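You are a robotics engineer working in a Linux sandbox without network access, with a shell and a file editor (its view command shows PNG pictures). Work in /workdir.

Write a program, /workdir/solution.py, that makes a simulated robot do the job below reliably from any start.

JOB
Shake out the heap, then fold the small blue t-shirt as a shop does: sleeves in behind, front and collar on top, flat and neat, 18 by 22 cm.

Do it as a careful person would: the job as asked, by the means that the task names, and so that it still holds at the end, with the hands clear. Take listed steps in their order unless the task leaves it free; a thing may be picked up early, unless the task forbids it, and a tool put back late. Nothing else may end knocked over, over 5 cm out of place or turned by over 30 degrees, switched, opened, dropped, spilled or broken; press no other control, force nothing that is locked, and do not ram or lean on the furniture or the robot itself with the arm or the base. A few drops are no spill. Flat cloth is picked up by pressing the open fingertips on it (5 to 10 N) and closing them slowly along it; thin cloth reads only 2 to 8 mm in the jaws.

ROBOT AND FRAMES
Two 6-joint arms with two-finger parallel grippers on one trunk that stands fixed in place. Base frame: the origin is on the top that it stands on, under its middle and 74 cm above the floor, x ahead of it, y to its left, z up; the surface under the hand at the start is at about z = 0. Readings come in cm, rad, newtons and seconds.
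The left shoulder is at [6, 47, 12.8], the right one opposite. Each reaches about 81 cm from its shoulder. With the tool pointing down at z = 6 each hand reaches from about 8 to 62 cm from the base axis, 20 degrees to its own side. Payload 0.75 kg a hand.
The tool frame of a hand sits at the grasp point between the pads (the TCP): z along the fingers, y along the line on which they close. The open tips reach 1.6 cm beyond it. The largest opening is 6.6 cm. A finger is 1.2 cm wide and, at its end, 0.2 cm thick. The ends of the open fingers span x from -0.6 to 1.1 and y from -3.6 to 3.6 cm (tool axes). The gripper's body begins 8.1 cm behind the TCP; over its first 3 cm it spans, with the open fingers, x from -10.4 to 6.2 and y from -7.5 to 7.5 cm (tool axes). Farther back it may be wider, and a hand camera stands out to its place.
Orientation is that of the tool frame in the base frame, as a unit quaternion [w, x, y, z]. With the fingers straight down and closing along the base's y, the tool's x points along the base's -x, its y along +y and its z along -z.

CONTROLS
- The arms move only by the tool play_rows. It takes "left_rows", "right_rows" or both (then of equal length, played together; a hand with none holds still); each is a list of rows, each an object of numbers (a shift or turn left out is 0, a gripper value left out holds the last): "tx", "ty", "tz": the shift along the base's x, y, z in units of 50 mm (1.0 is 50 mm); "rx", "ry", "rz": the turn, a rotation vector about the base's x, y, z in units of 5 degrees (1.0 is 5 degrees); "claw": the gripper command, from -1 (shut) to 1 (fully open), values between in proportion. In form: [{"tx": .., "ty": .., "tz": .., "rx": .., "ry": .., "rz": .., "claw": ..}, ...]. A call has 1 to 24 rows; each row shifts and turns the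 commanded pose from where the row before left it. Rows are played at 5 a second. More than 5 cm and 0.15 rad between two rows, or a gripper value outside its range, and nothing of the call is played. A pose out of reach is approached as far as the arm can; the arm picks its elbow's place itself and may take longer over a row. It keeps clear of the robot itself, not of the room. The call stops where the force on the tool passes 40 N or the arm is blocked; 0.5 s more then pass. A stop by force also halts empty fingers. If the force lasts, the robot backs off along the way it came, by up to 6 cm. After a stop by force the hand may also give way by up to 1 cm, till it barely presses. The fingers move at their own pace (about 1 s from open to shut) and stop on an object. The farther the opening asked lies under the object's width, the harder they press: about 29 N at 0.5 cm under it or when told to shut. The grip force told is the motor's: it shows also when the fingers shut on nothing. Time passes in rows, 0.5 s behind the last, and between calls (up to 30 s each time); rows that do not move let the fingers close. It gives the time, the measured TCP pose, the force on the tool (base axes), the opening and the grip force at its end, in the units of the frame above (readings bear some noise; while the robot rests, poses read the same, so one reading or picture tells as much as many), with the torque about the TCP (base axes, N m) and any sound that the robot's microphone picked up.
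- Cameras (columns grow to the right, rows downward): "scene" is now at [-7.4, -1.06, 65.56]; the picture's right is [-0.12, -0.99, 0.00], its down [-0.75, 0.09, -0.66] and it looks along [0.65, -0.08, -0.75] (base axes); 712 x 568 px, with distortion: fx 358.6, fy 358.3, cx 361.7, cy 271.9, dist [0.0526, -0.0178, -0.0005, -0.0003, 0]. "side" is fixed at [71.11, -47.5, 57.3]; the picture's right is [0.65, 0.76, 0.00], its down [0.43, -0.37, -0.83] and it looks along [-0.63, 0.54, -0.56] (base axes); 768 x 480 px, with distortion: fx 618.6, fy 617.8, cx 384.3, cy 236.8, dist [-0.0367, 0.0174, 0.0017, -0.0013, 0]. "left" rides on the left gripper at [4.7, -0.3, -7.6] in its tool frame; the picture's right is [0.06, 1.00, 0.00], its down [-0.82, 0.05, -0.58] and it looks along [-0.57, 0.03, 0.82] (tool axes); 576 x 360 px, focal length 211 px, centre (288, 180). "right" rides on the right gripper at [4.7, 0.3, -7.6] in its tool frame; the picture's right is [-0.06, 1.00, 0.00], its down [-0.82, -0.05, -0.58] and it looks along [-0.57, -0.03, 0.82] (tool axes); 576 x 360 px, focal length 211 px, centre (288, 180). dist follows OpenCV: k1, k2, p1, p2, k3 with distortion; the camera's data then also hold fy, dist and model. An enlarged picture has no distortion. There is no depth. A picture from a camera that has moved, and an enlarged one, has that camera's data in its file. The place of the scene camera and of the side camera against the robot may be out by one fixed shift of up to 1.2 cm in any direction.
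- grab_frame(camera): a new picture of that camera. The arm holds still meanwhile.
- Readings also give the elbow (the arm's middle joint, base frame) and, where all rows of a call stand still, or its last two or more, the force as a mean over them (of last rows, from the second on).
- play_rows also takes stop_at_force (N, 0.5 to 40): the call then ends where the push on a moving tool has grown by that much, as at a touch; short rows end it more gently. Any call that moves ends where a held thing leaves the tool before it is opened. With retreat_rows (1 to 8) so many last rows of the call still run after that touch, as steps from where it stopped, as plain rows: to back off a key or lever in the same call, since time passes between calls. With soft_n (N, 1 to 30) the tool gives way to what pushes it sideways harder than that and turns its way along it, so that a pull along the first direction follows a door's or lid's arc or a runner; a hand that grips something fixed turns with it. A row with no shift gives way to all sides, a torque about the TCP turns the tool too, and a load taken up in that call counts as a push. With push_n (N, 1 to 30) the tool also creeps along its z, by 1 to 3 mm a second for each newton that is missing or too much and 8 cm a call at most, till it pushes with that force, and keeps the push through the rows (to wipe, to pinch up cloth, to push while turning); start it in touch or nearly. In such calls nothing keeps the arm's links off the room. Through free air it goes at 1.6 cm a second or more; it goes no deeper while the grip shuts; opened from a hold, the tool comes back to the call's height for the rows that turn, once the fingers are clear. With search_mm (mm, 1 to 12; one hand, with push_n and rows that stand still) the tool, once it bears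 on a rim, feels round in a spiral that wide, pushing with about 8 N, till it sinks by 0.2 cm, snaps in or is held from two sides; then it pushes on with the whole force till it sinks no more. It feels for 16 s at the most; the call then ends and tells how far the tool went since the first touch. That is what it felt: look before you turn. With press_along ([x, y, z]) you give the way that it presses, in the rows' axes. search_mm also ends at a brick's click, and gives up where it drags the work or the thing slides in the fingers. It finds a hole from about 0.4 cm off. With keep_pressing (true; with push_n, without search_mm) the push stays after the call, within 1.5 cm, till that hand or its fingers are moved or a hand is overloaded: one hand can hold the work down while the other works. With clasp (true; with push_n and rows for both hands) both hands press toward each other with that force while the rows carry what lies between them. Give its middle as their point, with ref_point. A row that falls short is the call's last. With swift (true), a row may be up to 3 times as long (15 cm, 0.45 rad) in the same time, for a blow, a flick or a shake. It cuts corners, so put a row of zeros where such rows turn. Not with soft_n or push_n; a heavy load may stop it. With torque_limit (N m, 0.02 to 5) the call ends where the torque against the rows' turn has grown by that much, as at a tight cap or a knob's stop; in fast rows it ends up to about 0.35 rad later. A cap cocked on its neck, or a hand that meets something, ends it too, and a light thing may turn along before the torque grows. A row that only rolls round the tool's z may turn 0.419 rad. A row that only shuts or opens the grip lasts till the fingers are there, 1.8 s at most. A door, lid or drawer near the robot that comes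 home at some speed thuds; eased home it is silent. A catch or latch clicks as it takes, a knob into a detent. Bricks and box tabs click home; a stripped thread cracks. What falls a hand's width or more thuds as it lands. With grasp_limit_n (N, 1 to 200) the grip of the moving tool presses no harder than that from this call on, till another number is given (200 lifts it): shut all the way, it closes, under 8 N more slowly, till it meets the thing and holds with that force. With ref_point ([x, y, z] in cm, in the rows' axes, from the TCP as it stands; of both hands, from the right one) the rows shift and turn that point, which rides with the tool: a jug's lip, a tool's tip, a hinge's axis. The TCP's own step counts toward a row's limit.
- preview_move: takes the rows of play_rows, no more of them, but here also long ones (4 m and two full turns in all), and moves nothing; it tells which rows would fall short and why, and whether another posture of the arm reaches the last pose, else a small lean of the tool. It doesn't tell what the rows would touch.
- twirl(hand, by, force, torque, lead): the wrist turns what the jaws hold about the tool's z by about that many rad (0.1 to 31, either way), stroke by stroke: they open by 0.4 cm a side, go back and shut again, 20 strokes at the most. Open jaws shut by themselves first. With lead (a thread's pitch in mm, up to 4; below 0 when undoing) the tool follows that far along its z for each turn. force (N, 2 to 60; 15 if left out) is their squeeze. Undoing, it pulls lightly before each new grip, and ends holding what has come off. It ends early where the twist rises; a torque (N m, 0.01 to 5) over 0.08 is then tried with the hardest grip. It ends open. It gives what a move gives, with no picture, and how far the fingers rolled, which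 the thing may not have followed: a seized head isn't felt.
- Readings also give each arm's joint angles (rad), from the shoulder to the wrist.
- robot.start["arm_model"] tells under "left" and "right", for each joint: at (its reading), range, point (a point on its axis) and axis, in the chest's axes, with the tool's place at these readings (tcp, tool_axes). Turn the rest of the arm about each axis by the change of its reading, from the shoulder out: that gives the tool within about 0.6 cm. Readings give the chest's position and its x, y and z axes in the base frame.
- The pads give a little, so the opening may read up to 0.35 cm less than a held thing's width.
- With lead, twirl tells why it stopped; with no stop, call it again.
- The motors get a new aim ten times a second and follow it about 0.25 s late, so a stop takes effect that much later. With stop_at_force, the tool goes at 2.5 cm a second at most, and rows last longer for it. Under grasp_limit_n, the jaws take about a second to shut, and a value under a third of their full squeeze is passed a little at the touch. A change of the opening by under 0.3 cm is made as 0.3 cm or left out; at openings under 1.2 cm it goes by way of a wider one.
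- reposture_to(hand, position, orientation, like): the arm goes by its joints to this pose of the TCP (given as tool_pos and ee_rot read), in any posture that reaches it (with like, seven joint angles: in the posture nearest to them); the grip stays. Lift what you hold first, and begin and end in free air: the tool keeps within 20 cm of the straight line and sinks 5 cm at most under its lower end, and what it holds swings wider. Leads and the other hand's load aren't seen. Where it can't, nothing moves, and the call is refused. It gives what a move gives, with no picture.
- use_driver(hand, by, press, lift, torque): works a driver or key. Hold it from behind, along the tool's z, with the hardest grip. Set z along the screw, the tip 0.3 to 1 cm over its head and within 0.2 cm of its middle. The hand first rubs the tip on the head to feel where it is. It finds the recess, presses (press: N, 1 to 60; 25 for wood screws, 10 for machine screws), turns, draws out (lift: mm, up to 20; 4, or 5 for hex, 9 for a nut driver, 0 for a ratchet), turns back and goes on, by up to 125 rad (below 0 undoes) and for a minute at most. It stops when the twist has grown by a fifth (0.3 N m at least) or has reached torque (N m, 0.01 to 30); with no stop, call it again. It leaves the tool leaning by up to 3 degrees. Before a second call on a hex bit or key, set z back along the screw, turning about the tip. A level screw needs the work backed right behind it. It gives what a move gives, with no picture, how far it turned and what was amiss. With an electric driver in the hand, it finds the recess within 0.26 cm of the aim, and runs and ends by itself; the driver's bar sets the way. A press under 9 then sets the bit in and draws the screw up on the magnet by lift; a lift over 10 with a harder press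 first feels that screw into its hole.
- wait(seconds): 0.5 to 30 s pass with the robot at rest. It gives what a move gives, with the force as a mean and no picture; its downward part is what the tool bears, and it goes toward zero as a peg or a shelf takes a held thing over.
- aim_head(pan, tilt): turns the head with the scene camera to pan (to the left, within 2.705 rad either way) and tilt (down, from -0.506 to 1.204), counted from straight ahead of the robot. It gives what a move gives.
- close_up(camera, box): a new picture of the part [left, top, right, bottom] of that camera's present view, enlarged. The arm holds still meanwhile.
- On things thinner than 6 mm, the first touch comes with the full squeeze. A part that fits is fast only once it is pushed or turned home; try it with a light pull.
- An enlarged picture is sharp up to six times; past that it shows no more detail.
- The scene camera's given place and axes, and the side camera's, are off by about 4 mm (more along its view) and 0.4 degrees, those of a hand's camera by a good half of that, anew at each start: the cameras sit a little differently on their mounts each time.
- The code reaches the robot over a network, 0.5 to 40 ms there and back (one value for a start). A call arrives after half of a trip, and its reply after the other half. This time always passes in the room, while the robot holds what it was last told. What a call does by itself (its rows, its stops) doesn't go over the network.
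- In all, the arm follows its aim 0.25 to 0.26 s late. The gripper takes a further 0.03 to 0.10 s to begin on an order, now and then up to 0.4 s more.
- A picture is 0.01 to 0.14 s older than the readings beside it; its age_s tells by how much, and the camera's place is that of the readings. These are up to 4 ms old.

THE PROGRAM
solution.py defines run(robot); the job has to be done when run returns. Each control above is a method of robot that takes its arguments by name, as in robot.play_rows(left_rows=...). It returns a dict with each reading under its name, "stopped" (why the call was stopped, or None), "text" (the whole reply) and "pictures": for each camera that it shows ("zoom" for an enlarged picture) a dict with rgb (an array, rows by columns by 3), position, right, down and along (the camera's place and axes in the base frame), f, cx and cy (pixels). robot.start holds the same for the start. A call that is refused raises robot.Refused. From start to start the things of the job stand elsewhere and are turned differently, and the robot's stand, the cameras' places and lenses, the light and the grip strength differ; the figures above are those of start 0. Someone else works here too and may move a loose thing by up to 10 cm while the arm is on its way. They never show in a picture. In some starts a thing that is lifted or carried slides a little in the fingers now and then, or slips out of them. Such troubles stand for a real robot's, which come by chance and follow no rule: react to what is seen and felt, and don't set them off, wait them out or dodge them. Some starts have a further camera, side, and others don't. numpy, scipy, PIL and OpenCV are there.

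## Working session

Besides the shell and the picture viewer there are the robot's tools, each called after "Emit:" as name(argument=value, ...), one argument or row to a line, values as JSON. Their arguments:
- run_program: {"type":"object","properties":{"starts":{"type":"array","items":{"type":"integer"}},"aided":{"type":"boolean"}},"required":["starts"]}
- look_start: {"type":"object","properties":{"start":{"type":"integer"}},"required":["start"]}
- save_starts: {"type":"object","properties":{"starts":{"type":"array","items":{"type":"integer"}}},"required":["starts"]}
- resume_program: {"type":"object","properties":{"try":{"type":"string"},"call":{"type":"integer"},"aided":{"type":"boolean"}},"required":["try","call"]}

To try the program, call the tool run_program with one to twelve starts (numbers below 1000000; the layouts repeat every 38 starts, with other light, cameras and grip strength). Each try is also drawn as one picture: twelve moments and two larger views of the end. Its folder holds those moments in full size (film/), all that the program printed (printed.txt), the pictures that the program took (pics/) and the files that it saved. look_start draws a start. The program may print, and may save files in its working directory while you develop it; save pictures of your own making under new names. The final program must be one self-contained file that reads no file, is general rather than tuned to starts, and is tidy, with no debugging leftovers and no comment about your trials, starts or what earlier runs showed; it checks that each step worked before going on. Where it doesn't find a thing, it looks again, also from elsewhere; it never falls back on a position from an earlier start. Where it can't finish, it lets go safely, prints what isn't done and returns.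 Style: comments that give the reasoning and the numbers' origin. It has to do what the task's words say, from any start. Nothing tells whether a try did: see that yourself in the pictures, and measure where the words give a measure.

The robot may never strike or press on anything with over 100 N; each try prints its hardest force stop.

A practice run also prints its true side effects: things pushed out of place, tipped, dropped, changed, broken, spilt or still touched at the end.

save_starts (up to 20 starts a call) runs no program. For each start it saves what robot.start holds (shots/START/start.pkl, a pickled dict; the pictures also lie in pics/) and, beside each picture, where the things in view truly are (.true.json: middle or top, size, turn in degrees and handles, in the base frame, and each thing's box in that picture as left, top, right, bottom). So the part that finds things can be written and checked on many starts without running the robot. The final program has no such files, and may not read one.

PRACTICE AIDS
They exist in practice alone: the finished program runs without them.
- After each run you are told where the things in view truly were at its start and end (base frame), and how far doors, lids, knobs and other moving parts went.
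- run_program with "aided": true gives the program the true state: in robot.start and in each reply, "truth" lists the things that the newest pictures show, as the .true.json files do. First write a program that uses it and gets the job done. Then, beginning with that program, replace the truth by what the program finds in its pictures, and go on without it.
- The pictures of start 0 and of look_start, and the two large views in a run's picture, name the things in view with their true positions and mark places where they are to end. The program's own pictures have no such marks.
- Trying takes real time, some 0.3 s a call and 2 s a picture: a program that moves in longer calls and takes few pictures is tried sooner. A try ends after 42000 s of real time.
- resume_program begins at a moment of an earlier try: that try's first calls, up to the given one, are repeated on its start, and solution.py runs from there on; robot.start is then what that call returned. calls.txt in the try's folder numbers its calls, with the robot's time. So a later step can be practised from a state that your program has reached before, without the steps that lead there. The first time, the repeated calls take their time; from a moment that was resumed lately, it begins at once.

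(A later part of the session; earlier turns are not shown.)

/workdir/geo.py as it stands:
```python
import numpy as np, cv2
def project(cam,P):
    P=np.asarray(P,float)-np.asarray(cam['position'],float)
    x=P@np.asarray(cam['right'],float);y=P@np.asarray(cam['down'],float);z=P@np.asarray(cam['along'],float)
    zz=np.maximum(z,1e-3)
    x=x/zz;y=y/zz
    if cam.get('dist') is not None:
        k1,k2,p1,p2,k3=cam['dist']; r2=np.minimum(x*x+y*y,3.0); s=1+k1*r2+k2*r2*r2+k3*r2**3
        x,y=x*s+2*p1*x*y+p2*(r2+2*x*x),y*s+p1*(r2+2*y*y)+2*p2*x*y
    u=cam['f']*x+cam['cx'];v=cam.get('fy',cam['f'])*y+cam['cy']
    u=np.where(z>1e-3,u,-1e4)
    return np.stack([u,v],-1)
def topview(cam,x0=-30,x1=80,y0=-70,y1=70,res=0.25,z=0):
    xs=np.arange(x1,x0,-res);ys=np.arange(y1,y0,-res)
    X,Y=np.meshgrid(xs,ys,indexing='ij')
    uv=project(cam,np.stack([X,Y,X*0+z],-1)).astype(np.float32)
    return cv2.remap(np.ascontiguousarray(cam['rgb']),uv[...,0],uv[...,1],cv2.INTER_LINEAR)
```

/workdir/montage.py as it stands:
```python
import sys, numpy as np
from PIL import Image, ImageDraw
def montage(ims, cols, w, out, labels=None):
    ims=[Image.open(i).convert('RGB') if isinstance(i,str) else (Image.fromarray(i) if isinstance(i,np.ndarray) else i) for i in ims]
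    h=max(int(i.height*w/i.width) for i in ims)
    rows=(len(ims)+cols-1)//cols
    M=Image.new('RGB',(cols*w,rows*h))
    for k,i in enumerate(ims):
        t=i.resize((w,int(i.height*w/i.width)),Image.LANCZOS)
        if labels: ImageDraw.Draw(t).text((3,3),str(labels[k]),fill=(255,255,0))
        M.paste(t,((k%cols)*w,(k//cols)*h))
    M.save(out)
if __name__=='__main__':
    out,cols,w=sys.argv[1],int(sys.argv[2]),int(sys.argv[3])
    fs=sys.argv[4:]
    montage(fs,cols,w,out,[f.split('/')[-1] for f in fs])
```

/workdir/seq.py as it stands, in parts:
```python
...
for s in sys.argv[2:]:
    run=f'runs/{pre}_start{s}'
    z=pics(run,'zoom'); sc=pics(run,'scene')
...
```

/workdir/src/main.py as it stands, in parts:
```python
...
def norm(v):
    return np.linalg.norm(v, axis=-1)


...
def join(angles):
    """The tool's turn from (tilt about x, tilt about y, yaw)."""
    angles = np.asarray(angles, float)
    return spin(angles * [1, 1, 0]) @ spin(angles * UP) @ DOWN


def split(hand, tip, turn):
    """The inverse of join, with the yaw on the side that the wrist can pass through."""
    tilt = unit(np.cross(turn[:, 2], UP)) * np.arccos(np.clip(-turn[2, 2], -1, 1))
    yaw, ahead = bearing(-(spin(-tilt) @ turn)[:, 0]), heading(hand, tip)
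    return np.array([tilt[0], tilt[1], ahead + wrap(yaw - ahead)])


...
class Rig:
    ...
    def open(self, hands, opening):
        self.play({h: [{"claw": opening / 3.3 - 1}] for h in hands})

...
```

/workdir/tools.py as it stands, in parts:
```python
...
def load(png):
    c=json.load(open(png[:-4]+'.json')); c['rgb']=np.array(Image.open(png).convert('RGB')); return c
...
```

View /workdir/v/seq1.png

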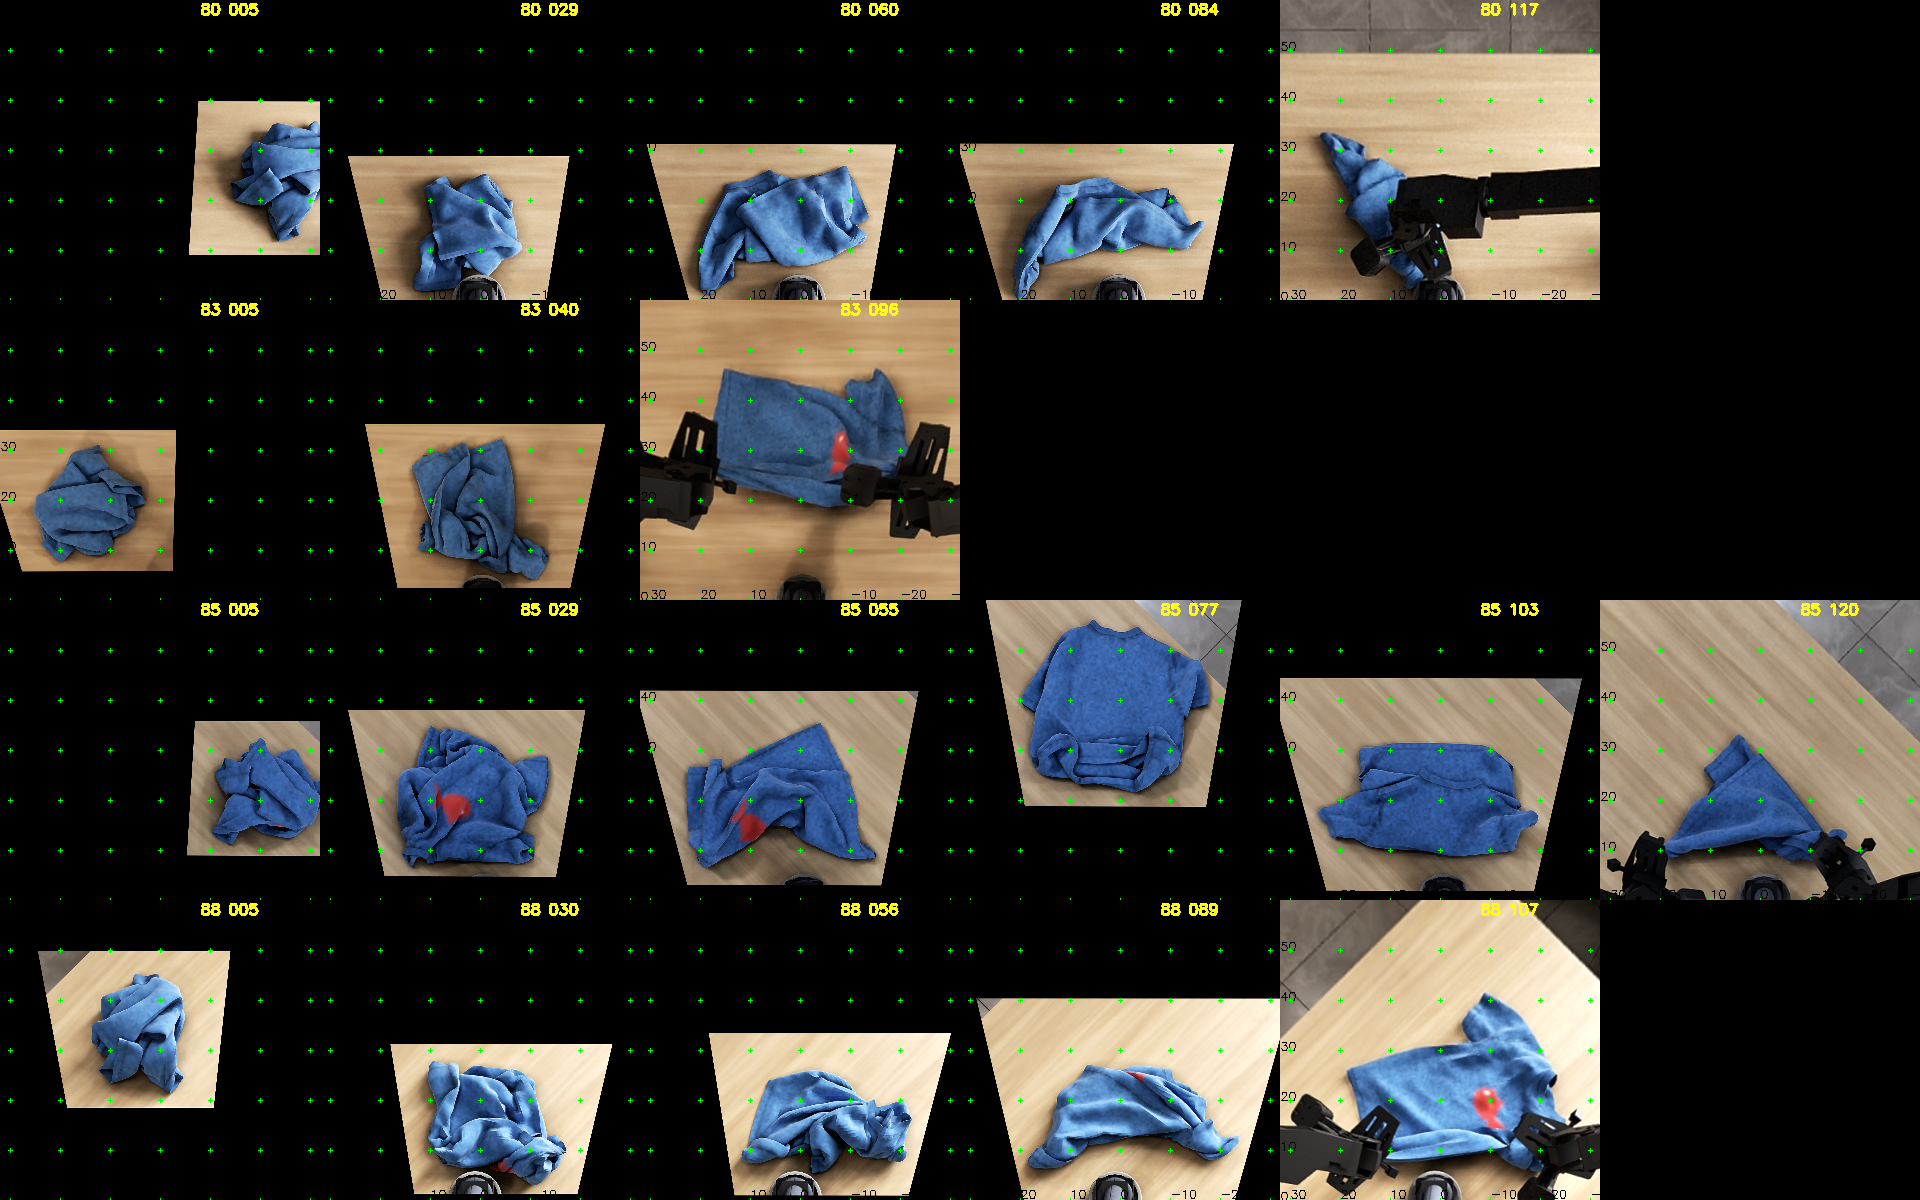

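View /workdir/v/seq.png

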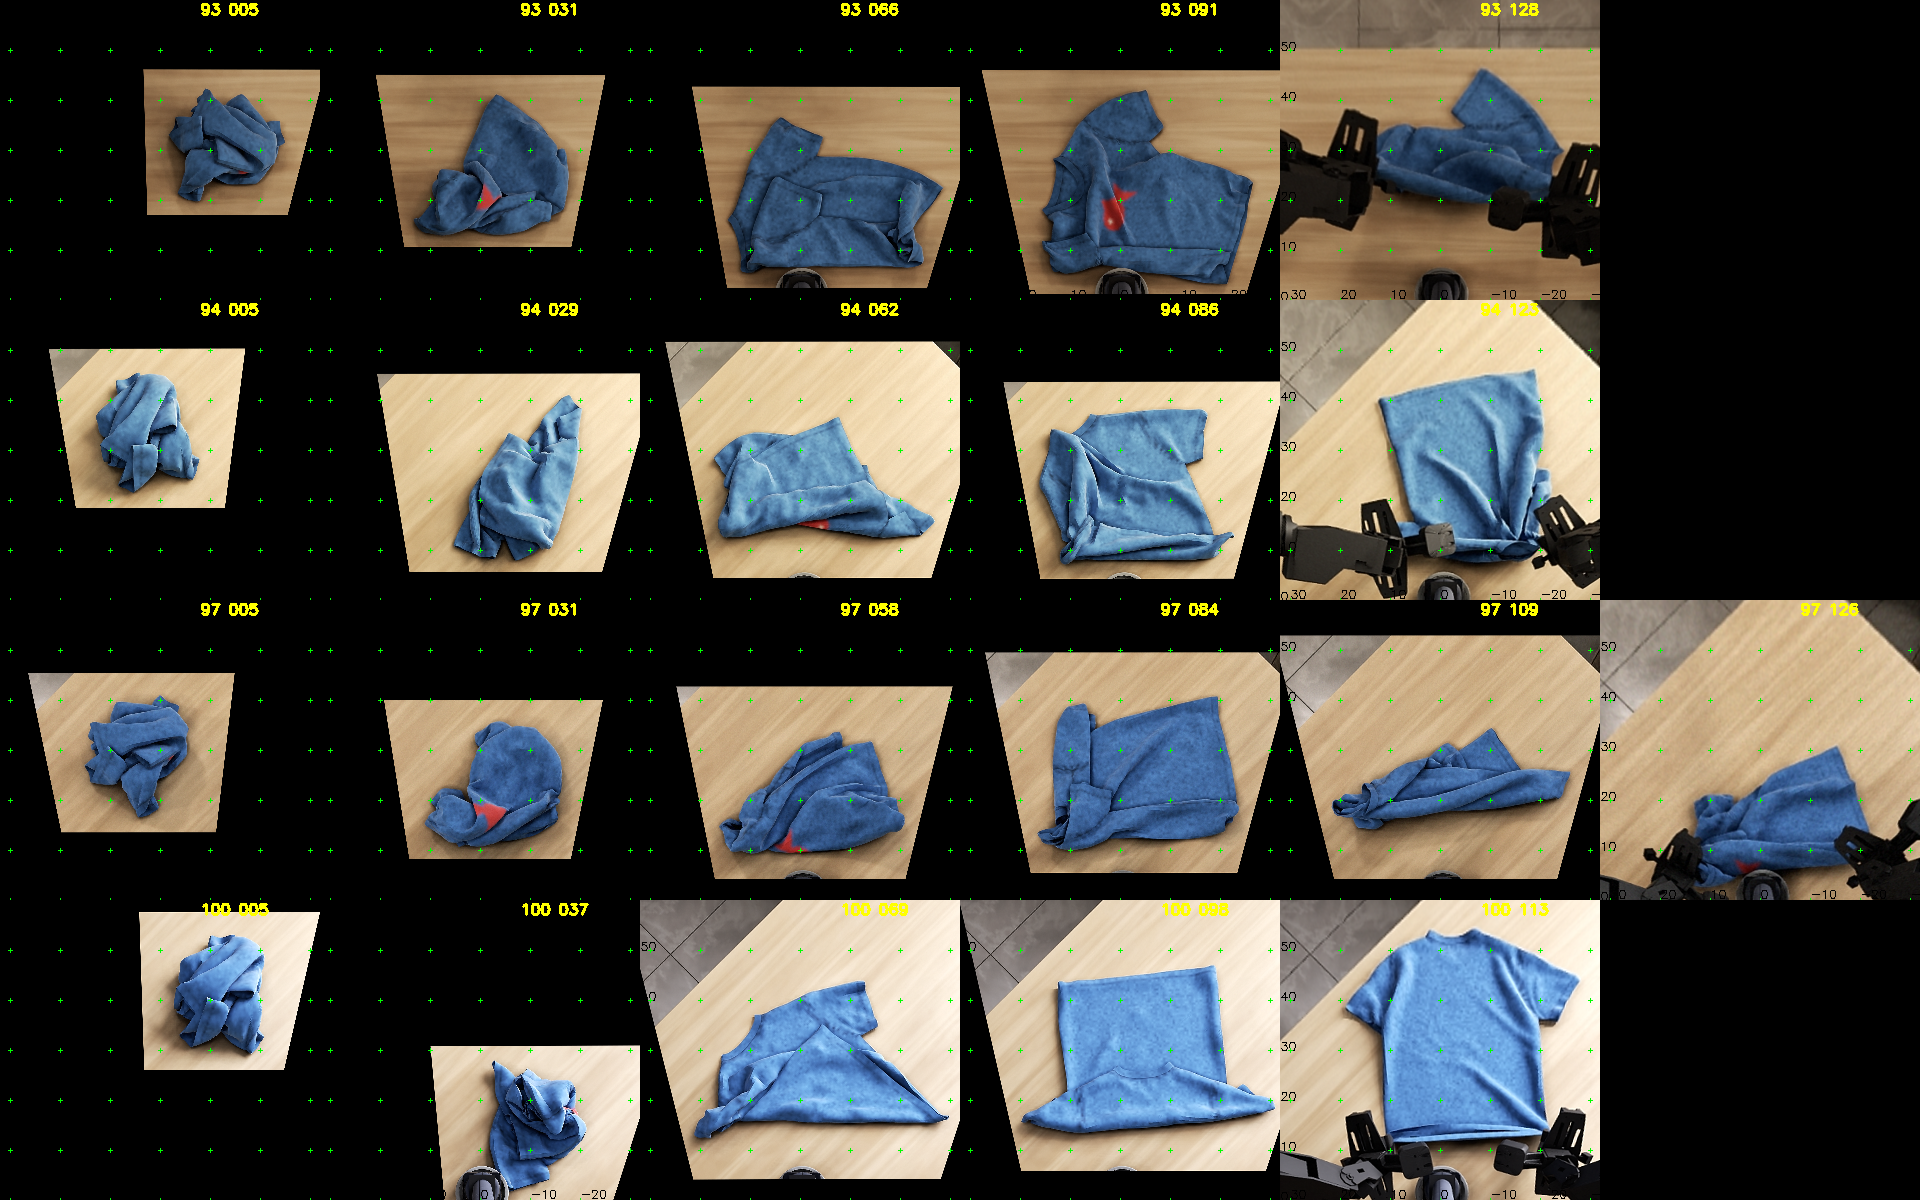

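```bash
cd /workdir && stat -c '%y %n' runs/009_*/log.txt runs/009_*/film.png solution.py | cut -c12-19,36- | sort | head -30; sed -n 1,75p runs/009_start77/log.txt | cut -c1-210
```

```text
00:00:00 runs/009_start100/film.png
00:00:00 runs/009_start76/film.png
00:00:00 runs/009_start77/film.png
00:00:00 runs/009_start79/film.png
00:00:00 runs/009_start80/film.png
00:00:00 runs/009_start83/film.png
00:00:00 runs/009_start85/film.png
00:00:00 runs/009_start86/film.png
00:00:00 runs/009_start88/film.png
00:00:00 runs/009_start93/film.png
00:00:00 runs/009_start94/film.png
00:00:00 runs/009_start97/film.png
12:33:06 solution.py
13:39:22 runs/009_start86/log.txt
13:42:11 runs/009_start76/log.txt
13:43:05 runs/009_start88/log.txt
13:43:27 runs/009_start94/log.txt
13:43:52 runs/009_start85/log.txt
13:48:28 runs/009_start97/log.txt
13:49:29 runs/009_start77/log.txt
13:49:59 runs/009_start93/log.txt
13:52:26 runs/009_start100/log.txt
13:52:47 runs/009_start80/log.txt
13:53:55 runs/009_start79/log.txt
13:58:33 runs/009_start83/log.txt
V {'limit': 1, 'fling': 1, 'lean': 0.7, 'arc': 0.4, 'over': 0.85, 'diag': 0.8, 'endlean': 0.2, 'tmax': 130, 'rounds': 6}
  to [27.0, 35.0, 19.0] [27.0, -35.0, 19.0]
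  [1] t=2.0 rows=7 stop=None L [27.1, 34.8, 19.4] F[2.5, -3.0, 1.4] w6.6 g0.1 R [27.0, -34.8, 19.5] F[2.9, 0.7, 2.2] w6.6 g0.0
  [3] pic scene [{'name': 'small blue t-shirt', 'centre': [25.9, -1.4, 2.8], 'corners': [[21.0, 8.7, 1.1], [13.5, -3.9, 0.8], [31.1, -9.9, 3.8], [37.8, -2.8, 1.3]], 'top_z': 7.3, 'own_corners': [[32.1, 0.6, 0.2
table [(np.float64(0.0), 85.0), (np.float64(-45.5), np.float64(55.3)), (np.float64(44.0), np.float64(43.9))] place [10.85, -6.44, 0.0] 3.0 11.59
  [4] pic scene [{'name': 'small blue t-shirt', 'centre': [25.9, -1.4, 2.8], 'corners': [[21.0, 8.7, 1.1], [13.5, -3.9, 0.8], [31.1, -9.9, 3.8], [37.8, -2.8, 1.3]], 'top_z': 7.3, 'own_corners': [[32.1, 0.6, 0.2
look area 288.08 fish 0.0
== tips
pinch {'left': [16.5, -5.4], 'right': [35.6, -4.5]} cost 0.07
  turns {'left': [0.0, -0.0, -10.0], 'right': [0.0, -0.0, 18.0]}
  to [16.47, -5.4, 8.0] [35.62, -4.52, 8.0]
  [6] t=6.5 rows=12 stop=None L [16.5, -5.2, 8.2] F[1.1, -1.8, 1.9] w5.59 g0.0 R [35.7, -4.8, 8.4] F[0.6, 1.3, 1.5] w5.59 g0.0
  [7] pic scene [{'name': 'small blue t-shirt', 'centre': [25.9, -1.4, 2.8], 'corners': [[21.0, 8.7, 1.1], [13.5, -3.9, 0.8], [31.1, -9.9, 3.8], [37.8, -2.8, 1.3]], 'top_z': 7.3, 'own_corners': [[32.1, 0.6, 0.2
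  [8] pic left 
tip left [16.47, -5.4, 0.0] -> [15.6, -7.8, 0.0] 0.19
  [9] pic right 
tip right [35.62, -4.52, 0.0] -> [38.0, -2.8, 0.0] 0.2
  to [16.0, -5.53, 5.0] [35.86, -3.64, 5.0]
  [10] t=10.1 rows=14 stop=None L [15.8, -5.4, 5.1] F[0.0, -1.4, 2.4] w5.59 g0.0 R [35.9, -3.6, 4.9] F[1.1, 0.7, 2.0] w5.59 g0.1
  to [16.0, -5.53, 0.7] [35.86, -3.64, 0.7]
  [11] t=11.3 rows=3 stop=None L [15.9, -5.7, 0.9] F[1.2, -1.9, 4.8] w5.59 g0.1 R [35.7, -3.5, 0.8] F[1.0, 1.7, 2.4] w5.59 g0.1
  [12] pic left 
  [13] pic right 
  [14] t=14.7 rows=5 stop=None L [15.9, -5.6, 0.8] F[-1.1, 3.1, 5.6] w0.53 g29.8 R [35.9, -3.6, 0.3] F[0.9, 0.4, 9.9] w0.37 g32.9
  to [15.87, -5.64, 2.32] [35.95, -3.59, 1.78]
  [15] t=15.6 rows=2 stop=None L [15.8, -5.1, 1.1] F[-0.7, 4.4, 0.0] w0.48 g29.0 R [35.5, -3.9, 0.5] F[-3.1, -4.7, 0.1] w0.37 g31.6
  to [30.31, 4.48, 47.0] [31.34, -15.26, 47.0]
  [16] t=19.6 rows=16 stop=None L [30.3, 3.6, 47.4] F[-0.8, 1.1, -1.7] w0.41 g26.3 R [31.7, -14.7, 47.8] F[-1.3, -6.0, -7.0] w0.32 g30.3
  to [30.31, 4.48, 47.0] [31.34, -15.26, 47.0]
  [17] t=22.1 rows=5 stop=None L [30.3, 4.4, 47.6] F[-1.2, 5.6, -6.8] w0.41 g26.9 R [31.1, -15.4, 47.1] F[-0.7, 2.5, 2.9] w0.32 g30.8
  [18] pic scene [{'name': 'small blue t-shirt', 'centre': [30.8, -3.9, 36.6], 'corners': [[32.4, 7.3, 42.4], [26.8, -20.1, 21.5], [27.8, -19.9, 21.2], [36.8, 6.3, 33.7]], 'top_z': 50.4, 'own_corners': [[26.8, 
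hang span 19.85 sag 1.6 length 34.8 fish 0.0 taut 19.95
  to [47.28, 5.41, 39.8] [48.32, -14.42, 39.8]
  [19] t=23.8 rows=5 stop=None L [47.2, 5.6, 39.3] F[-3.6, 5.7, -6.2] w0.41 g26.4 R [48.3, -14.4, 39.3] F[-5.0, -3.9, -5.7] w0.32 g30.5
  to [10.33, 3.47, 1.3] [11.37, -16.35, 1.3]
  [20] t=26.3 rows=13 stop=None L [19.9, 4.4, 10.8] F[1.6, -3.8, -0.5] w0.41 g26.8 R [21.2, -16.1, 11.7] F[-0.2, 3.3, 0.6] w0.32 g30.3
     | right hand out of reach, approached as far as the arm can: row 9 (row 9: joint 6 at its end (1 is at the shoulder); short by 0.8 cm and 0.244 rad)
  to [10.33, 3.47, 1.3] [11.37, -16.35, 1.3]
  [21] t=27.9 rows=10 stop=None L [18.3, 4.2, 9.9] F[0.6, -1.9, 1.7] w0.41 g26.1 R [19.5, -16.2, 9.7] F[-0.1, 4.4, -0.2] w0.32 g31.2
     | right hand out of reach, approached as far as the arm can: row 5 (row 5: joint 6 at its end (1 is at the shoulder); short by 0.3 cm and 0.122 rad)
  [22] pic scene [{'name': 'small blue t-shirt', 'centre': [26.0, -4.1, 3.7], 'corners': [[14.1, 3.0, 5.7], [18.6, -17.4, 11.5], [41.9, -10.8, 0.3], [46.8, 3.2, 0.7]], 'top_z': 11.8, 'own_corners': [[30.6, -15.
  [23] t=29.4 rows=1 stop=None L [18.2, 4.2, 9.9] F[0.1, -0.4, 1.0] w3.01 g0.2 R [19.5, -16.2, 9.7] F[-0.1, 0.6, 0.8] w3.04 g0.0
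  to [16.2, 5.81, 16.36] [16.1, -15.97, 15.83]
  [24] t=31.2 rows=6 stop=None L [16.2, 5.9, 14.8] F[1.2, -0.1, -2.6] w3.01 g0.1 R [16.1, -16.0, 15.3] F[0.6, -0.5, -1.8] w3.04 g0.1
  to [27.0, 35.0, 19.0] [27.0, -35.0, 19.0]
  [25] t=36.5 rows=38 stop=None L [22.8, 23.5, 18.7] F[1.5, -2.7, 0.8] w3.01 g0.1 R [22.8, -27.3, 18.5] F[2.5, 3.3, 0.4] w3.04 g0.0
  [26] t=39.9 rows=38 stop=None L [26.6, 34.8, 20.4] F[-2.0, 0.6, -2.5] w3.01 g0.1 R [26.8, -34.9, 20.1] F[-2.4, -0.6, -2.4] w3.04 g0.1
  [27] pic scene [{'name': 'small blue t-shirt', 'centre': [25.8, -3.2, 1.5], 'corners': [[19.2, 9.1, 2.2], [17.0, -15.5, 2.1], [40.0, -12.3, 0.2], [46.8, 3.2, 0.7]], 'top_z': 5.6, 'own_corners': [[30.6, -15.2,
look area 615.92 fish 9.12
== tips
pinch {'left': [45.3, 0.1], 'right': [19.2, -15.1]} cost 0.32
  turns {'left': [2.0, -16.0, 6.0], 'right': [0.0, -0.0, 81.0]}
  to [45.33, 0.06, 8.0] [19.17, -15.13, 8.0]
  [29] t=43.2 rows=12 stop=None L [45.4, 0.2, 7.9] F[1.5, -0.6, 1.9] w5.61 g0.0 R [19.4, -15.2, 8.4] F[0.8, 0.8, 2.9] w5.63 g0.0
  [30] pic scene [{'name': 'small blue t-shirt', 'centre': [25.8, -3.2, 1.5], 'corners': [[19.2, 9.1, 2.2], [17.0, -15.5, 2.1], [40.0, -12.3, 0.2], [46.8, 3.2, 0.7]], 'top_z': 5.6, 'own_corners': [[30.6, -15.2,
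  [31] pic left 
tip left [45.33, 0.06, 0.0] -> [46.6, 2.6, 0.0] 0.2
  [32] pic right 
tip right [19.17, -15.13, 0.0] -> [17.8, -15.6, 0.0] 0.19
  to [44.82, 1.14, 5.0] [18.29, -13.35, 5.0]
  [33] t=44.8 rows=4 stop=None L [44.8, 1.0, 5.2] F[0.5, -1.3, 0.9] w5.61 g0.1 R [18.3, -13.4, 5.1] F[0.3, 0.6, 2.9] w5.63 g0.1
  to [44.82, 1.14, 0.7] [18.29, -13.35, 0.7]
  [34] t=46.2 rows=4 stop=None L [44.8, 1.1, 0.8] F[1.3, -1.6, 4.6] w5.59 g0.1 R [18.3, -13.3, 0.7] F[0.9, 1.5, 1.2] w5.63 g0.1
  [35] pic left 
  [36] pic right 
  [37] t=50.0 rows=5 stop=None L [44.9, 1.1, 0.7] F[-2.1, 2.3, 5.9] w0.23 g32.0 R [18.4, -13.3, 0.2] F[0.2, -0.9, 10.7] w0.53 g26.9
  to [44.86, 1.07, 2.2] [18.43, -13.25, 1.65]
  [38] t=50.9 rows=2 stop=None L [44.6, 1.4, 1.5] F[-5.5, 6.4, -0.8] w0.23 g31.8 R [18.1, -13.9, 0.2] F[1.2, -0.2, -0.3] w0.53 g27.2
  to [30.02, 9.9, 47.0] [31.63, -20.69, 47.0]
  [39] t=54.0 rows=12 stop=None L [30.6, 8.7, 46.4] F[0.3, 0.7, -3.5] w0.23 g31.9 R [31.6, -19.8, 47.6] F[-1.9, -4.5, -7.8] w0.51 g25.8
  to [30.02, 9.9, 47.0] [31.63, -20.69, 47.0]
  [40] t=56.3 rows=5 stop=None L [29.5, 10.6, 48.2] F[0.2, -3.4, 3.9] w0.23 g31.5 R [31.3, -21.1, 47.4] F[-0.6, 0.8, 2.8] w0.48 g25.6
  [41] pic scene [{'name': 'small blue t-shirt', 'centre': [28.5, -9.6, 35.9], 'corners': [[19.4, 1.2, 15.8], [25.3, -22.1, 30.6], [32.2, -23.2, 48.8], [29.8, 11.5, 48.5]], 'top_z': 51.0, 'own_corners': [[37.3,
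hang span 31.78 sag -0.0 length 49.2 fish 45.36 taut 31.78
  to [46.97, 11.36, 50.0] [48.63, -20.37, 50.0]
```

```bash
cd /workdir && python3 -c "
import pickle
s=pickle.load(open('shots/0/start.pkl','rb'))
print(s['arm_model']['left'])"; sed -n 18,22p runs/009_start77/calls.txt | cut -c1-400; grep -h '     |' runs/009_*/log.txt | sed 's/.*| //; s/ hand out of reach, approached as far as the arm can//' | cut -c1-140 | sed 's/row [0-9]* (row [0-9]*://' | awk '{print $1,$2,$3}' | sort | uniq -c; grep -h -B2 '     |' runs/009_start{77,79,83,93}/log.txt | cut -c1-150 | sed 's/ hand out of reach, approached as far as the arm can//' | head -70
```

```text
{'at': [1.09834, 0.61558, 0.0, 0.64368, 0.00087, 1.89735, 1.09607], 'range': [[-3.05433, 3.05433], [-1.81514, 1.22173], [0.0, 0.0], [0.03491, 3.10669], [-3.05433, 3.05433], [-1.8326, 2.19911], [-3.05433, 3.05433]], 'point': [[6.0, 47.0, -4.8], [6.0, 47.0, 0.0], [6.0, 47.0, 0.0], [16.09, 27.25, 21.06], [24.76, 10.29, 27.19], [29.09, 1.82, 30.25], [29.01, 1.95, 19.78]], 'axis': [[0.0, 0.0, -1.0], [0.8905, 0.455, 0.0], [0.0, 0.0, 0.0], [0.8905, 0.455, 0.0], [-0.4331, 0.8476, -0.3065], [0.8906, 0.4548, -0.0008], [0.0075, -0.0129, 0.9999]], 'slides': [False, False, False, False, False, False, False], 'tcp': [28.95, 2.08, 10.28], 'tool_axes': [[-1.0, 0.0018, 0.0068], [0.0019, 0.9999, 0.0129], [-0.0067, 0.0129, -0.9999]]}
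18 22.1 s grab_frame
19 23.8 s play_rows
20 26.3 s play_rows
21 27.9 s play_rows
22 27.9 s grab_frame
     16 left: joint 6
      3 left: the arm
     30 right: joint 6
      2 right: the arm
  to [10.33, 3.47, 1.3] [11.37, -16.35, 1.3]
  [20] t=26.3 rows=13 stop=None L [19.9, 4.4, 10.8] F[1.6, -3.8, -0.5] w0.41 g26.8 R [21.2, -16.1, 11.7] F[-0.2, 3.3, 0.6] w0.32 g30.3
     | right: row 9 (row 9: joint 6 at its end (1 is at the shoulder); short by 0.8 cm and 0.244 r
  to [10.33, 3.47, 1.3] [11.37, -16.35, 1.3]
  [21] t=27.9 rows=10 stop=None L [18.3, 4.2, 9.9] F[0.6, -1.9, 1.7] w0.41 g26.1 R [19.5, -16.2, 9.7] F[-0.1, 4.4, -0.2] w0.32 g31.2
     | right: row 5 (row 5: joint 6 at its end (1 is at the shoulder); short by 0.3 cm and 0.122 r
--
  to [10.02, 9.43, 1.3] [11.68, -22.31, 1.3]
  [43] t=61.1 rows=15 stop=None L [13.8, 10.0, 9.3] F[-1.2, -2.6, 0.8] w0.23 g32.1 R [14.9, -22.3, 9.1] F[-0.5, 0.4, 1.3] w0.48 g25.5
     | left: row 13 (row 13: joint 6 at its end (1 is at the shoulder); short by 1.3 cm and 0.209 
  to [10.02, 9.43, 1.3] [11.68, -22.31, 1.3]
  [44] t=62.8 rows=9 stop=None L [13.1, 9.9, 7.1] F[-0.6, -4.2, -1.4] w0.23 g31.7 R [14.1, -22.3, 7.2] F[-0.8, 0.9, 1.6] w0.48 g25.8
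     | left: row 5 (row 5: joint 6 at its end (1 is at the shoulder); short by 0.3 cm and 0.105 ra
--
  to [10.08, 8.23, 1.3] [11.62, -21.11, 1.3]
  [91] t=134.2 rows=15 stop=None L [20.0, 9.0, 11.7] F[0.7, -1.7, 1.8] w0.46 g27.6 R [22.0, -20.7, 12.3] F[1.1, 2.0, 2.0] w0.25 g33.2
     | right: row 11 (row 11: joint 6 at its end (1 is at the shoulder); short by 1.6 cm and 0.192
  to [10.08, 8.23, 1.3] [11.62, -21.11, 1.3]
  [92] t=135.8 rows=11 stop=None L [18.7, 8.9, 10.2] F[0.4, -1.0, 1.7] w0.44 g27.3 R [20.8, -20.8, 10.5] F[0.5, 3.9, -0.1] w0.25 g32.9
     | right: row 5 (row 5: joint 6 at its end (1 is at the shoulder); short by 0.3 cm and 0.122 r
--
  to [10.24, 5.29, 1.3] [11.26, -14.18, 1.3]
  [20] t=27.8 rows=13 stop=None L [29.7, 6.2, 20.8] F[0.8, -4.9, 0.7] w0.43 g32.0 R [30.1, -13.1, 20.6] F[1.2, 4.0, -0.8] w0.46 g32.0
     | left: row 6 (row 6: joint 6 at its end (1 is at the shoulder); short by 1.3 cm and 0.209 ra
  to [10.24, 5.29, 1.3] [11.26, -14.18, 1.3]
  [21] t=29.1 rows=12 stop=None L [28.2, 6.3, 19.4] F[0.5, -4.9, 0.6] w0.42 g32.5 R [28.5, -13.4, 19.0] F[0.6, 3.7, 0.3] w0.46 g32.0
     | left: row 4 (row 4: joint 6 at its end (1 is at the shoulder); short by 0.4 cm and 0.105 ra
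--
  to [9.98, 10.23, 1.3] [11.52, -19.12, 1.3]
  [66] t=88.0 rows=13 stop=None L [17.2, 11.0, 10.4] F[-1.6, -3.0, 0.1] w0.2 g3.5 R [18.4, -19.0, 10.9] F[-0.2, 0.1, 1.0] w0.52 g32.3
     | left: row 10 (row 10: joint 6 at its end (1 is at the shoulder); short by 0.6 cm and 0.244 
  to [9.98, 10.23, 1.3] [11.52, -19.12, 1.3]
  [67] t=89.3 rows=9 stop=None L [16.1, 10.8, 8.5] F[-0.4, -4.5, -0.7] w0.2 g3.6 R [17.3, -19.0, 9.1] F[-0.1, -0.3, 0.4] w0.52 g32.1
     | left: row 4 (row 4: joint 6 at its end (1 is at the shoulder); short by 0.3 cm and 0.122 ra
--
  to [10.05, 8.77, 1.3] [11.44, -17.66, 1.3]
  [110] t=149.0 rows=14 stop=None L [13.6, 9.1, 9.9] F[0.3, -1.1, 1.7] w0.29 g32.4 R [14.8, -17.9, 9.7] F[0.0, 0.3, 2.3] w0.31 g24.9
     | left: row 12 (row 12: joint 6 at its end (1 is at the shoulder); short by 1.0 cm and 0.227 
  to [10.05, 8.77, 1.3] [11.44, -17.66, 1.3]
  [111] t=150.3 rows=8 stop=None L [13.0, 8.9, 7.6] F[0.0, -2.9, 0.5] w0.29 g32.2 R [14.0, -17.8, 7.6] F[-0.1, 0.1, 1.2] w0.31 g25.1
     | left: row 4 (row 4: joint 6 at its end (1 is at the shoulder); short by 0.3 cm and 0.087 ra
--
  to [12.5, 9.39, 1.3] [12.5, -9.39, 1.3]
  [22] t=37.3 rows=23 stop=None L [32.5, 9.3, 20.8] F[1.3, -4.8, 0.3] w0.35 g33.2 R [31.8, -9.3, 20.3] F[1.9, 4.8, 0.6] w0.65 g27.6
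     | left: row 4 (row 4: joint 6 at its end (1 is at the shoulder); short by 1.1 cm and 0.244 ra
--
  to [4.54, -9.03, 0.7] [31.01, -3.63, 0.7]
  [38] t=73.6 rows=3 stop=None L [4.7, -8.9, 0.1] F[1.3, -5.2, 6.6] w4.41 g0.0 R [30.9, -3.6, 0.6] F[0.2, -0.3, 1.4] w4.35 g0.0
     | left: row 3 (row 3: the arm would meet the robot's body; short by 0.3 cm and 0.0 rad)
--
  [44] t=91.3 rows=60 stop=None L [24.8, 9.8, 40.7] F[0.2, 1.8, -4.9] w0.35 g31.4 R [34.8, -12.5, 40.1] F[-0.7, -0.9, -3.2] w0.23 g32.5
  [45] t=94.3 rows=60 stop=None L [31.7, 12.5, 47.9] F[-1.8, 0.9, -1.4] w0.31 g30.5 R [33.0, -12.7, 48.2] F[-1.7, -3.7, -5.0] w0.23 g32.8
     | left: row 12 (row 12: the arm is stretched; short by 0.6 cm and 0.035 rad)
--
  to [12.5, 16.29, 1.3] [12.5, -16.29, 1.3]
  [76] t=147.8 rows=11 stop=None L [24.1, 16.5, 11.4] F[0.1, -2.8, 0.0] w0.28 g33.0 R [23.9, -16.5, 11.7] F[0.8, 0.5, 2.4] w0.49 g33.3
     | left: row 7 (row 7: joint 6 at its end (1 is at the shoulder); short by 1.0 cm and 0.227 ra
  to [12.5, 16.29, 1.3] [12.5, -16.29, 1.3]
  [77] t=149.5 rows=11 stop=None L [22.8, 16.5, 9.9] F[1.0, -4.6, -0.1] w0.28 g32.8 R [22.2, -16.5, 10.4] F[0.2, -0.2, 2.5] w0.49 g33.2
     | left: row 5 (row 5: joint 6 at its end (1 is at the shoulder); short by 0.3 cm and 0.105 ra
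--
  to [9.43, 8.42, 1.3] [7.27, -12.19, 1.3]
  [20] t=23.7 rows=14 stop=None L [21.2, 7.4, 15.4] F[0.8, -4.6, 0.4] w0.34 g25.0 R [18.9, -13.2, 15.8] F[0.0, 4.8, 0.1] w0.34 g25.4
     | right: row 8 (row 8: joint 6 at its end (1 is at the shoulder); short by 0.3 cm and 0.052 r
  to [9.43, 8.42, 1.3] [7.27, -12.19, 1.3]
  [21] t=25.6 rows=14 stop=None L [19.6, 7.5, 14.6] F[0.0, -1.4, 0.6] w0.34 g24.9 R [17.8, -13.3, 14.3] F[0.1, 5.1, 0.8] w0.34 g25.0
     | right: row 7 (row 7: joint 6 at its end (1 is at the shoulder); short by 0.3 cm and 0.14 ra
--
  to [10.19, 15.62, 1.3] [6.51, -19.39, 1.3]
  [48] t=53.5 rows=12 stop=None L [29.8, 13.8, 21.6] F[2.0, -4.3, 0.3] w0.29 g25.3 R [26.1, -21.7, 22.9] F[0.7, 3.6, 0.4] w0.45 g25.3
```

```bash
cd /workdir && cat > hang.py <<'E'
"""hang.py RUNPREFIX starts...: the last hanging picture of each hold, with the true landmarks' distance to the hands"""
import sys,glob,re,ast,numpy as np,cv2
from tools import *
from PIL import Image
pre=sys.argv[1]; rows=[]
for s in sys.argv[2:]:
    run=f'runs/{pre}_start{s}'; L=open(run+'/log.txt').read().split('\n'); ims=[]
    for i,l in enumerate(L):
        if l.startswith('hang') and not any(x.startswith('hang') for x in L[i+1:i+5]):
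            k=int(re.match(r'  \[(\d+)\]',L[i-1]).group(1)); tr=ast.literal_eval(L[i-1][L[i-1].index('[{'):])[0]
            j=max(j for j in range(i) if 'rows=' in L[j]); tips=[ast.literal_eval(t) for t in re.findall(r'[LR] (\[.*?\])',L[j])]
            ws=re.findall(r' w([\d.]+)',L[j])
            marks=dict(zip(['H1','H2','C1','C2'],tr['own_corners'])); marks['N']=[v for kk,v in tr.items() if 'edge' in kk or 'top_mid' in kk or 'middle' in kk][0]
            txt=[min((round(float(np.linalg.norm(np.array(p)-t))),n) for n,p in marks.items()) for t in tips]
            f=sorted(glob.glob(run+'/pics/*_scene.png'))
            n=sum(' pic scene' in x for x in L[:i])
            f=[p for p in f if not p.endswith('000_scene.png')][n-1]
            im=np.array(Image.open(f).convert('RGB'))[0:480,110:610]; im=cv2.resize(im,None,fx=0.72,fy=0.72,interpolation=cv2.INTER_AREA)
            cv2.putText(im,f"{s} "+' '.join(f"{n}+{d}({w})" for (d,n),w in zip(txt,ws)),(5,338),0,0.55,(255,255,0),2); ims.append(im)
    rows.append(ims)
n=max(len(r) for r in rows)
Image.fromarray(np.vstack([np.hstack(r+[r[0]*0]*(n-len(r))) for r in rows])).save('v/hang.png')
E
grep -m1 'pic scene' runs/009_start77/log.txt; python3 hang.py 009 77 86 93 100
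```

```text
  [3] pic scene [{'name': 'small blue t-shirt', 'centre': [25.9, -1.4, 2.8], 'corners': [[21.0, 8.7, 1.1], [13.5, -3.9, 0.8], [31.1, -9.9, 3.8], [37.8, -2.8, 1.3]], 'top_z': 7.3, 'own_corners': [[32.1, 0.6, 0.2], [24.9, 6.3, 0.2], [20.8, 6.8, 0.1], [34.1, -5.8, 0.1]], 'lies_open': 0.2, 'neck': [16.5, -5.3, 0.2]}]Traceback (most recent call last):
  File "/workdir/hang.py", line 13, in <module>
    marks=dict(zip(['H1','H2','C1','C2'],tr['own_corners'])); marks['N']=[v for kk,v in tr.items() if 'edge' in kk or 'top_mid' in kk or 'middle' in kk][0]
                                                                         ~~~~~~~~~~~~~~~~~~~~~~~~~~~~~~~~~~~~~~~~~~~~~~~~~~~~~~~~~~~~~~~~~~~~~~~~~~~~~~~^^^
IndexError: list index out of range
```

View /workdir/v/hang.png

```text
The path /workdir/v/hang.png does not exist. Please provide a valid path.
```

```bash
cd /workdir && sed -i "s/marks\['N'\]=\[v for.*$/marks['N']=tr['neck']/" hang.py && python3 hang.py 009 77 86 93 100
```

```text
(no output)
```

View /workdir/v/hang.png

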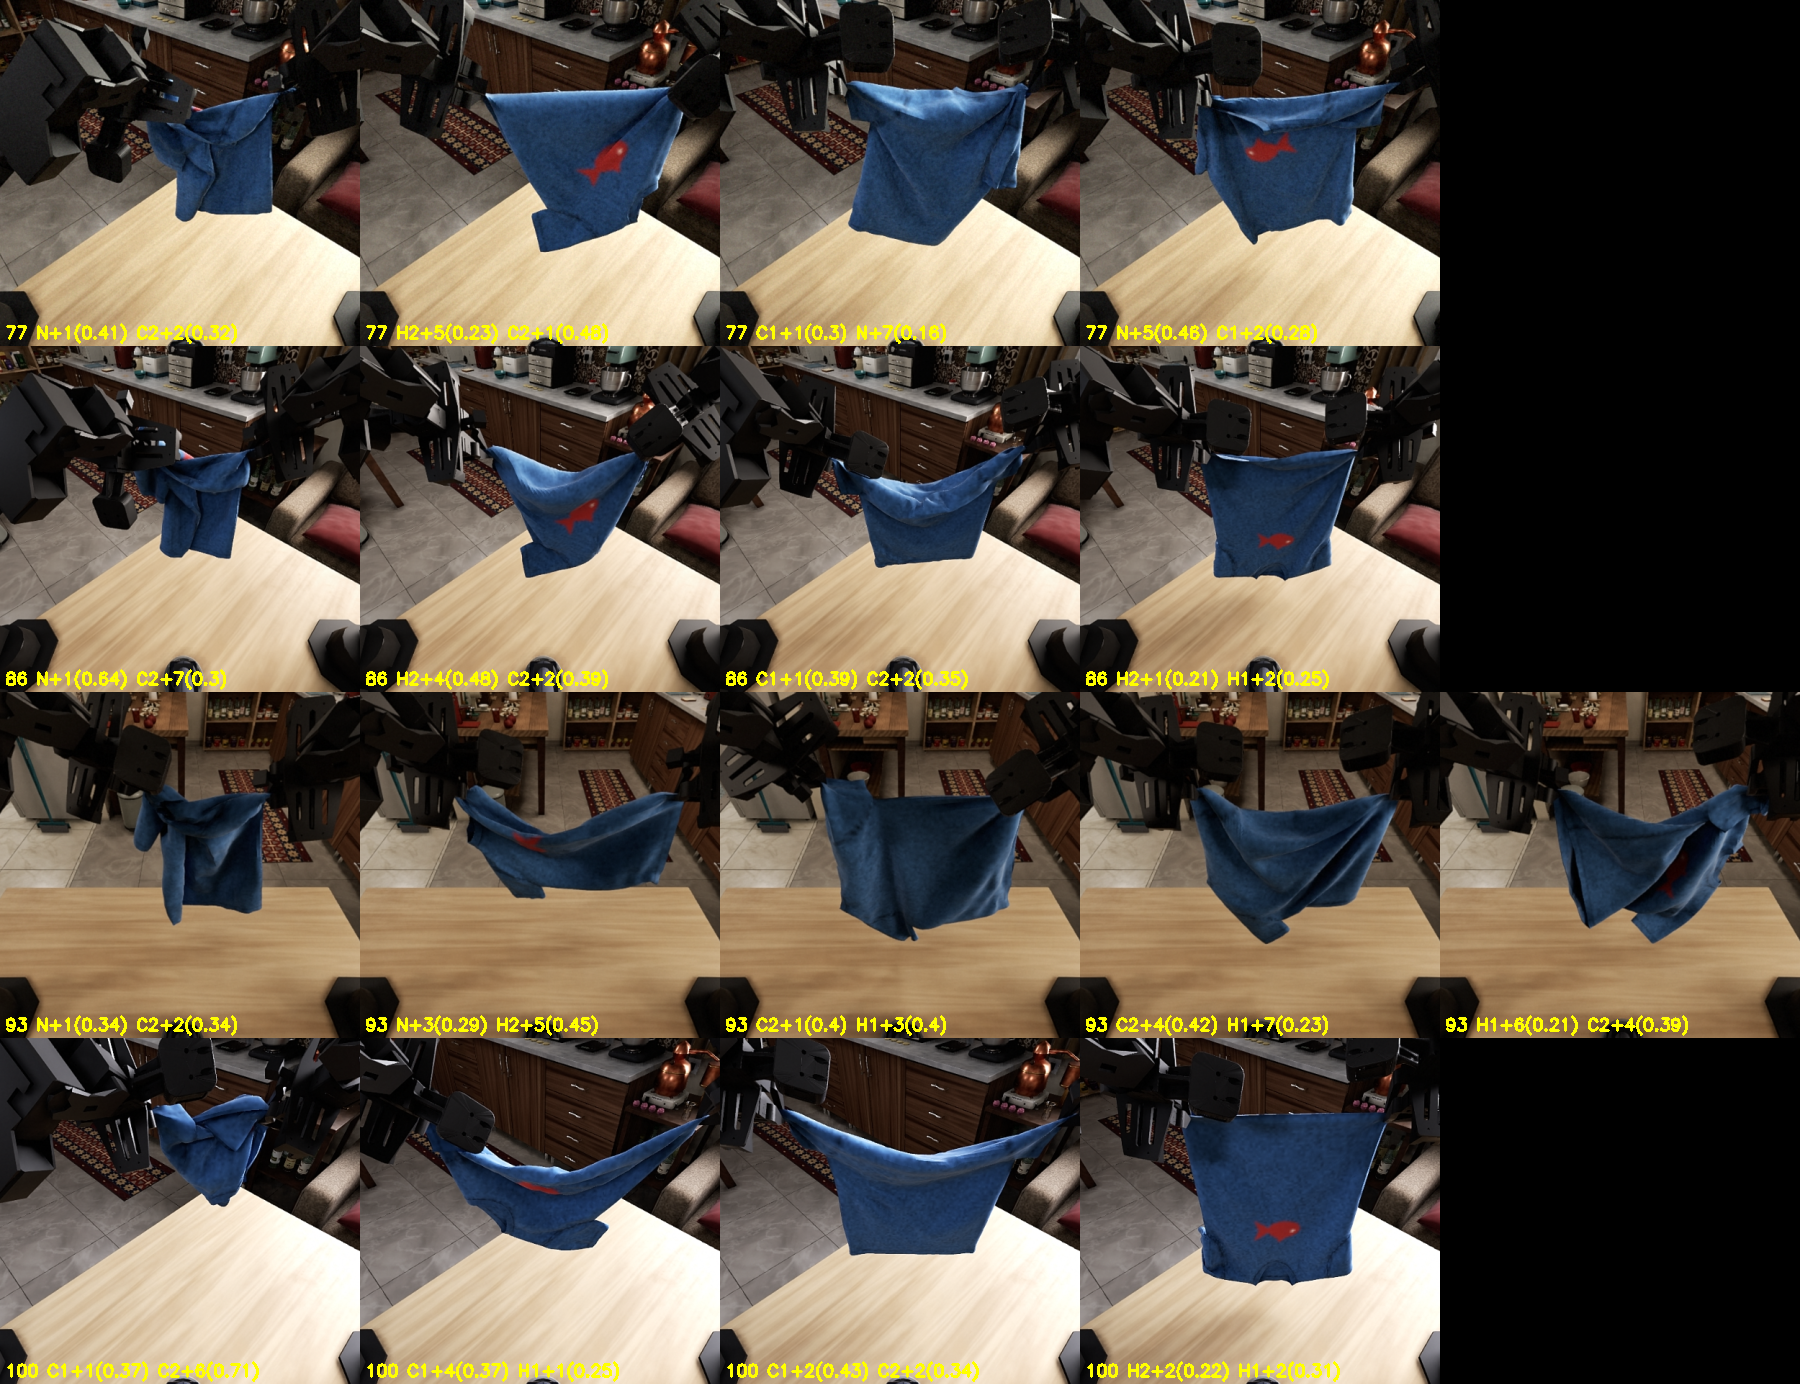

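```bash
cd /workdir && ls runs/009_start86/film | tail -5; python3 -c "
from PIL import Image
import glob
fs=[sorted(glob.glob(f'runs/009_start{s}/film/*'))[-1] for s in (86,100)]
print(fs,[Image.open(f).size for f in fs], Image.open('runs/009_start86/film.png').size)
ims=[Image.open(f'runs/009_start{s}/film.png') for s in (86,100)]
w,h=ims[0].size
o=Image.new('RGB',(w,2*(h-int(h*0.58))))
for i,m in enumerate(ims): o.paste(m.crop((0,int(h*0.58),w,h)),(0,i*(h-int(h*0.58))))
o.save('v/a.png')"; tail -22 runs/009_start100/log.txt | cut -c1-190
```

```text
07_98s.png
08_100s.png
09_114s.png
10_123s.png
11_138s.png
['runs/009_start86/film/11_138s.png', 'runs/009_start100/film/11_146s.png'] [(640, 400), (640, 400)] (1280, 1000)
realign right [45.58, -17.3, 0.0] [-1.2, -0.2, 0.0] 0.88
  to [40.83, 10.71, 0.7] [44.38, -17.5, 0.7]
  [90] t=126.4 rows=3 stop=None L [40.8, 10.9, 0.4] F[2.6, -1.5, 10.1] w4.43 g0.7 R [44.4, -17.4, 0.6] F[0.6, 0.0, 1.7] w4.46 g0.1
  [91] pic left 
  [92] pic right 
  [93] t=130.2 rows=5 stop=None L [40.7, 10.6, 0.3] F[0.1, 1.1, 4.2] w0.22 g31.9 R [44.2, -17.2, 0.1] F[-2.9, -0.7, 7.9] w0.31 g32.1
  to [40.73, 10.63, 1.81] [44.2, -17.18, 1.56]
  [94] t=131.2 rows=2 stop=None L [40.3, 11.0, 0.5] F[-1.2, 0.9, -1.6] w0.22 g32.0 R [43.9, -17.5, 0.2] F[-2.9, -2.3, -0.5] w0.31 g32.3
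  to [29.97, 10.96, 47.0] [31.47, -17.75, 47.0]
  [95] t=134.0 rows=11 stop=None L [30.6, 10.1, 48.2] F[-0.4, 1.7, -2.4] w0.22 g32.5 R [32.1, -17.3, 47.7] F[-2.0, -4.7, -6.3] w0.31 g31.8
  to [29.97, 10.96, 47.0] [31.47, -17.75, 47.0]
  [96] t=136.8 rows=5 stop=None L [29.8, 11.2, 47.5] F[0.3, -1.2, 2.2] w0.22 g31.9 R [31.1, -18.0, 47.6] F[-0.5, 0.3, -1.2] w0.31 g32.4
  [97] pic scene [{'name': 'small blue t-shirt', 'centre': [29.2, -3.0, 26.7], 'corners': [[24.7, 14.2, 13.6], [26.0, -21.6, 12.9], [32.0, -19.1, 21.7], [32.3, 14.8, 14.3]], 'top_z': 48.7, '
hang span 29.28 sag -1.6 length 47.4 fish 38.28 taut 29.28
  to [9.98, 10.18, 1.3] [11.51, -19.06, 1.3]
  [98] t=140.4 rows=14 stop=None L [10.2, 10.3, 1.6] F[-0.2, -0.7, 1.2] w0.22 g31.6 R [12.0, -19.1, 1.3] F[0.1, 1.6, 1.0] w0.31 g31.6
  [99] pic scene [{'name': 'small blue t-shirt', 'centre': [31.4, -3.9, 0.5], 'corners': [[9.9, 11.0, 2.5], [11.6, -21.8, 1.7], [43.8, -26.7, 0.4], [45.2, 12.6, 1.0]], 'top_z': 3.3, 'own_cor
  [100] t=141.6 rows=1 stop=None L [10.1, 10.3, 1.5] F[0.2, 1.2, 1.4] w3.01 g0.0 R [11.9, -19.1, 1.2] F[-0.3, -1.2, 9.4] w2.91 g0.0
  to [7.01, 11.06, 7.75] [8.29, -19.33, 7.25]
  [101] t=143.0 rows=4 stop=None L [7.1, 11.5, 6.4] F[0.4, 0.6, -2.2] w3.01 g0.1 R [8.5, -19.8, 6.2] F[0.3, -0.3, -2.7] w3.01 g0.0
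  to [27.0, 35.0, 19.0] [27.0, -35.0, 19.0]
  [102] t=145.8 rows=11 stop=None L [26.6, 34.5, 20.2] F[-3.3, 0.9, -3.0] w3.01 g0.1 R [26.5, -34.6, 19.6] F[-1.8, -1.5, -2.8] w3.01 g0.1
```

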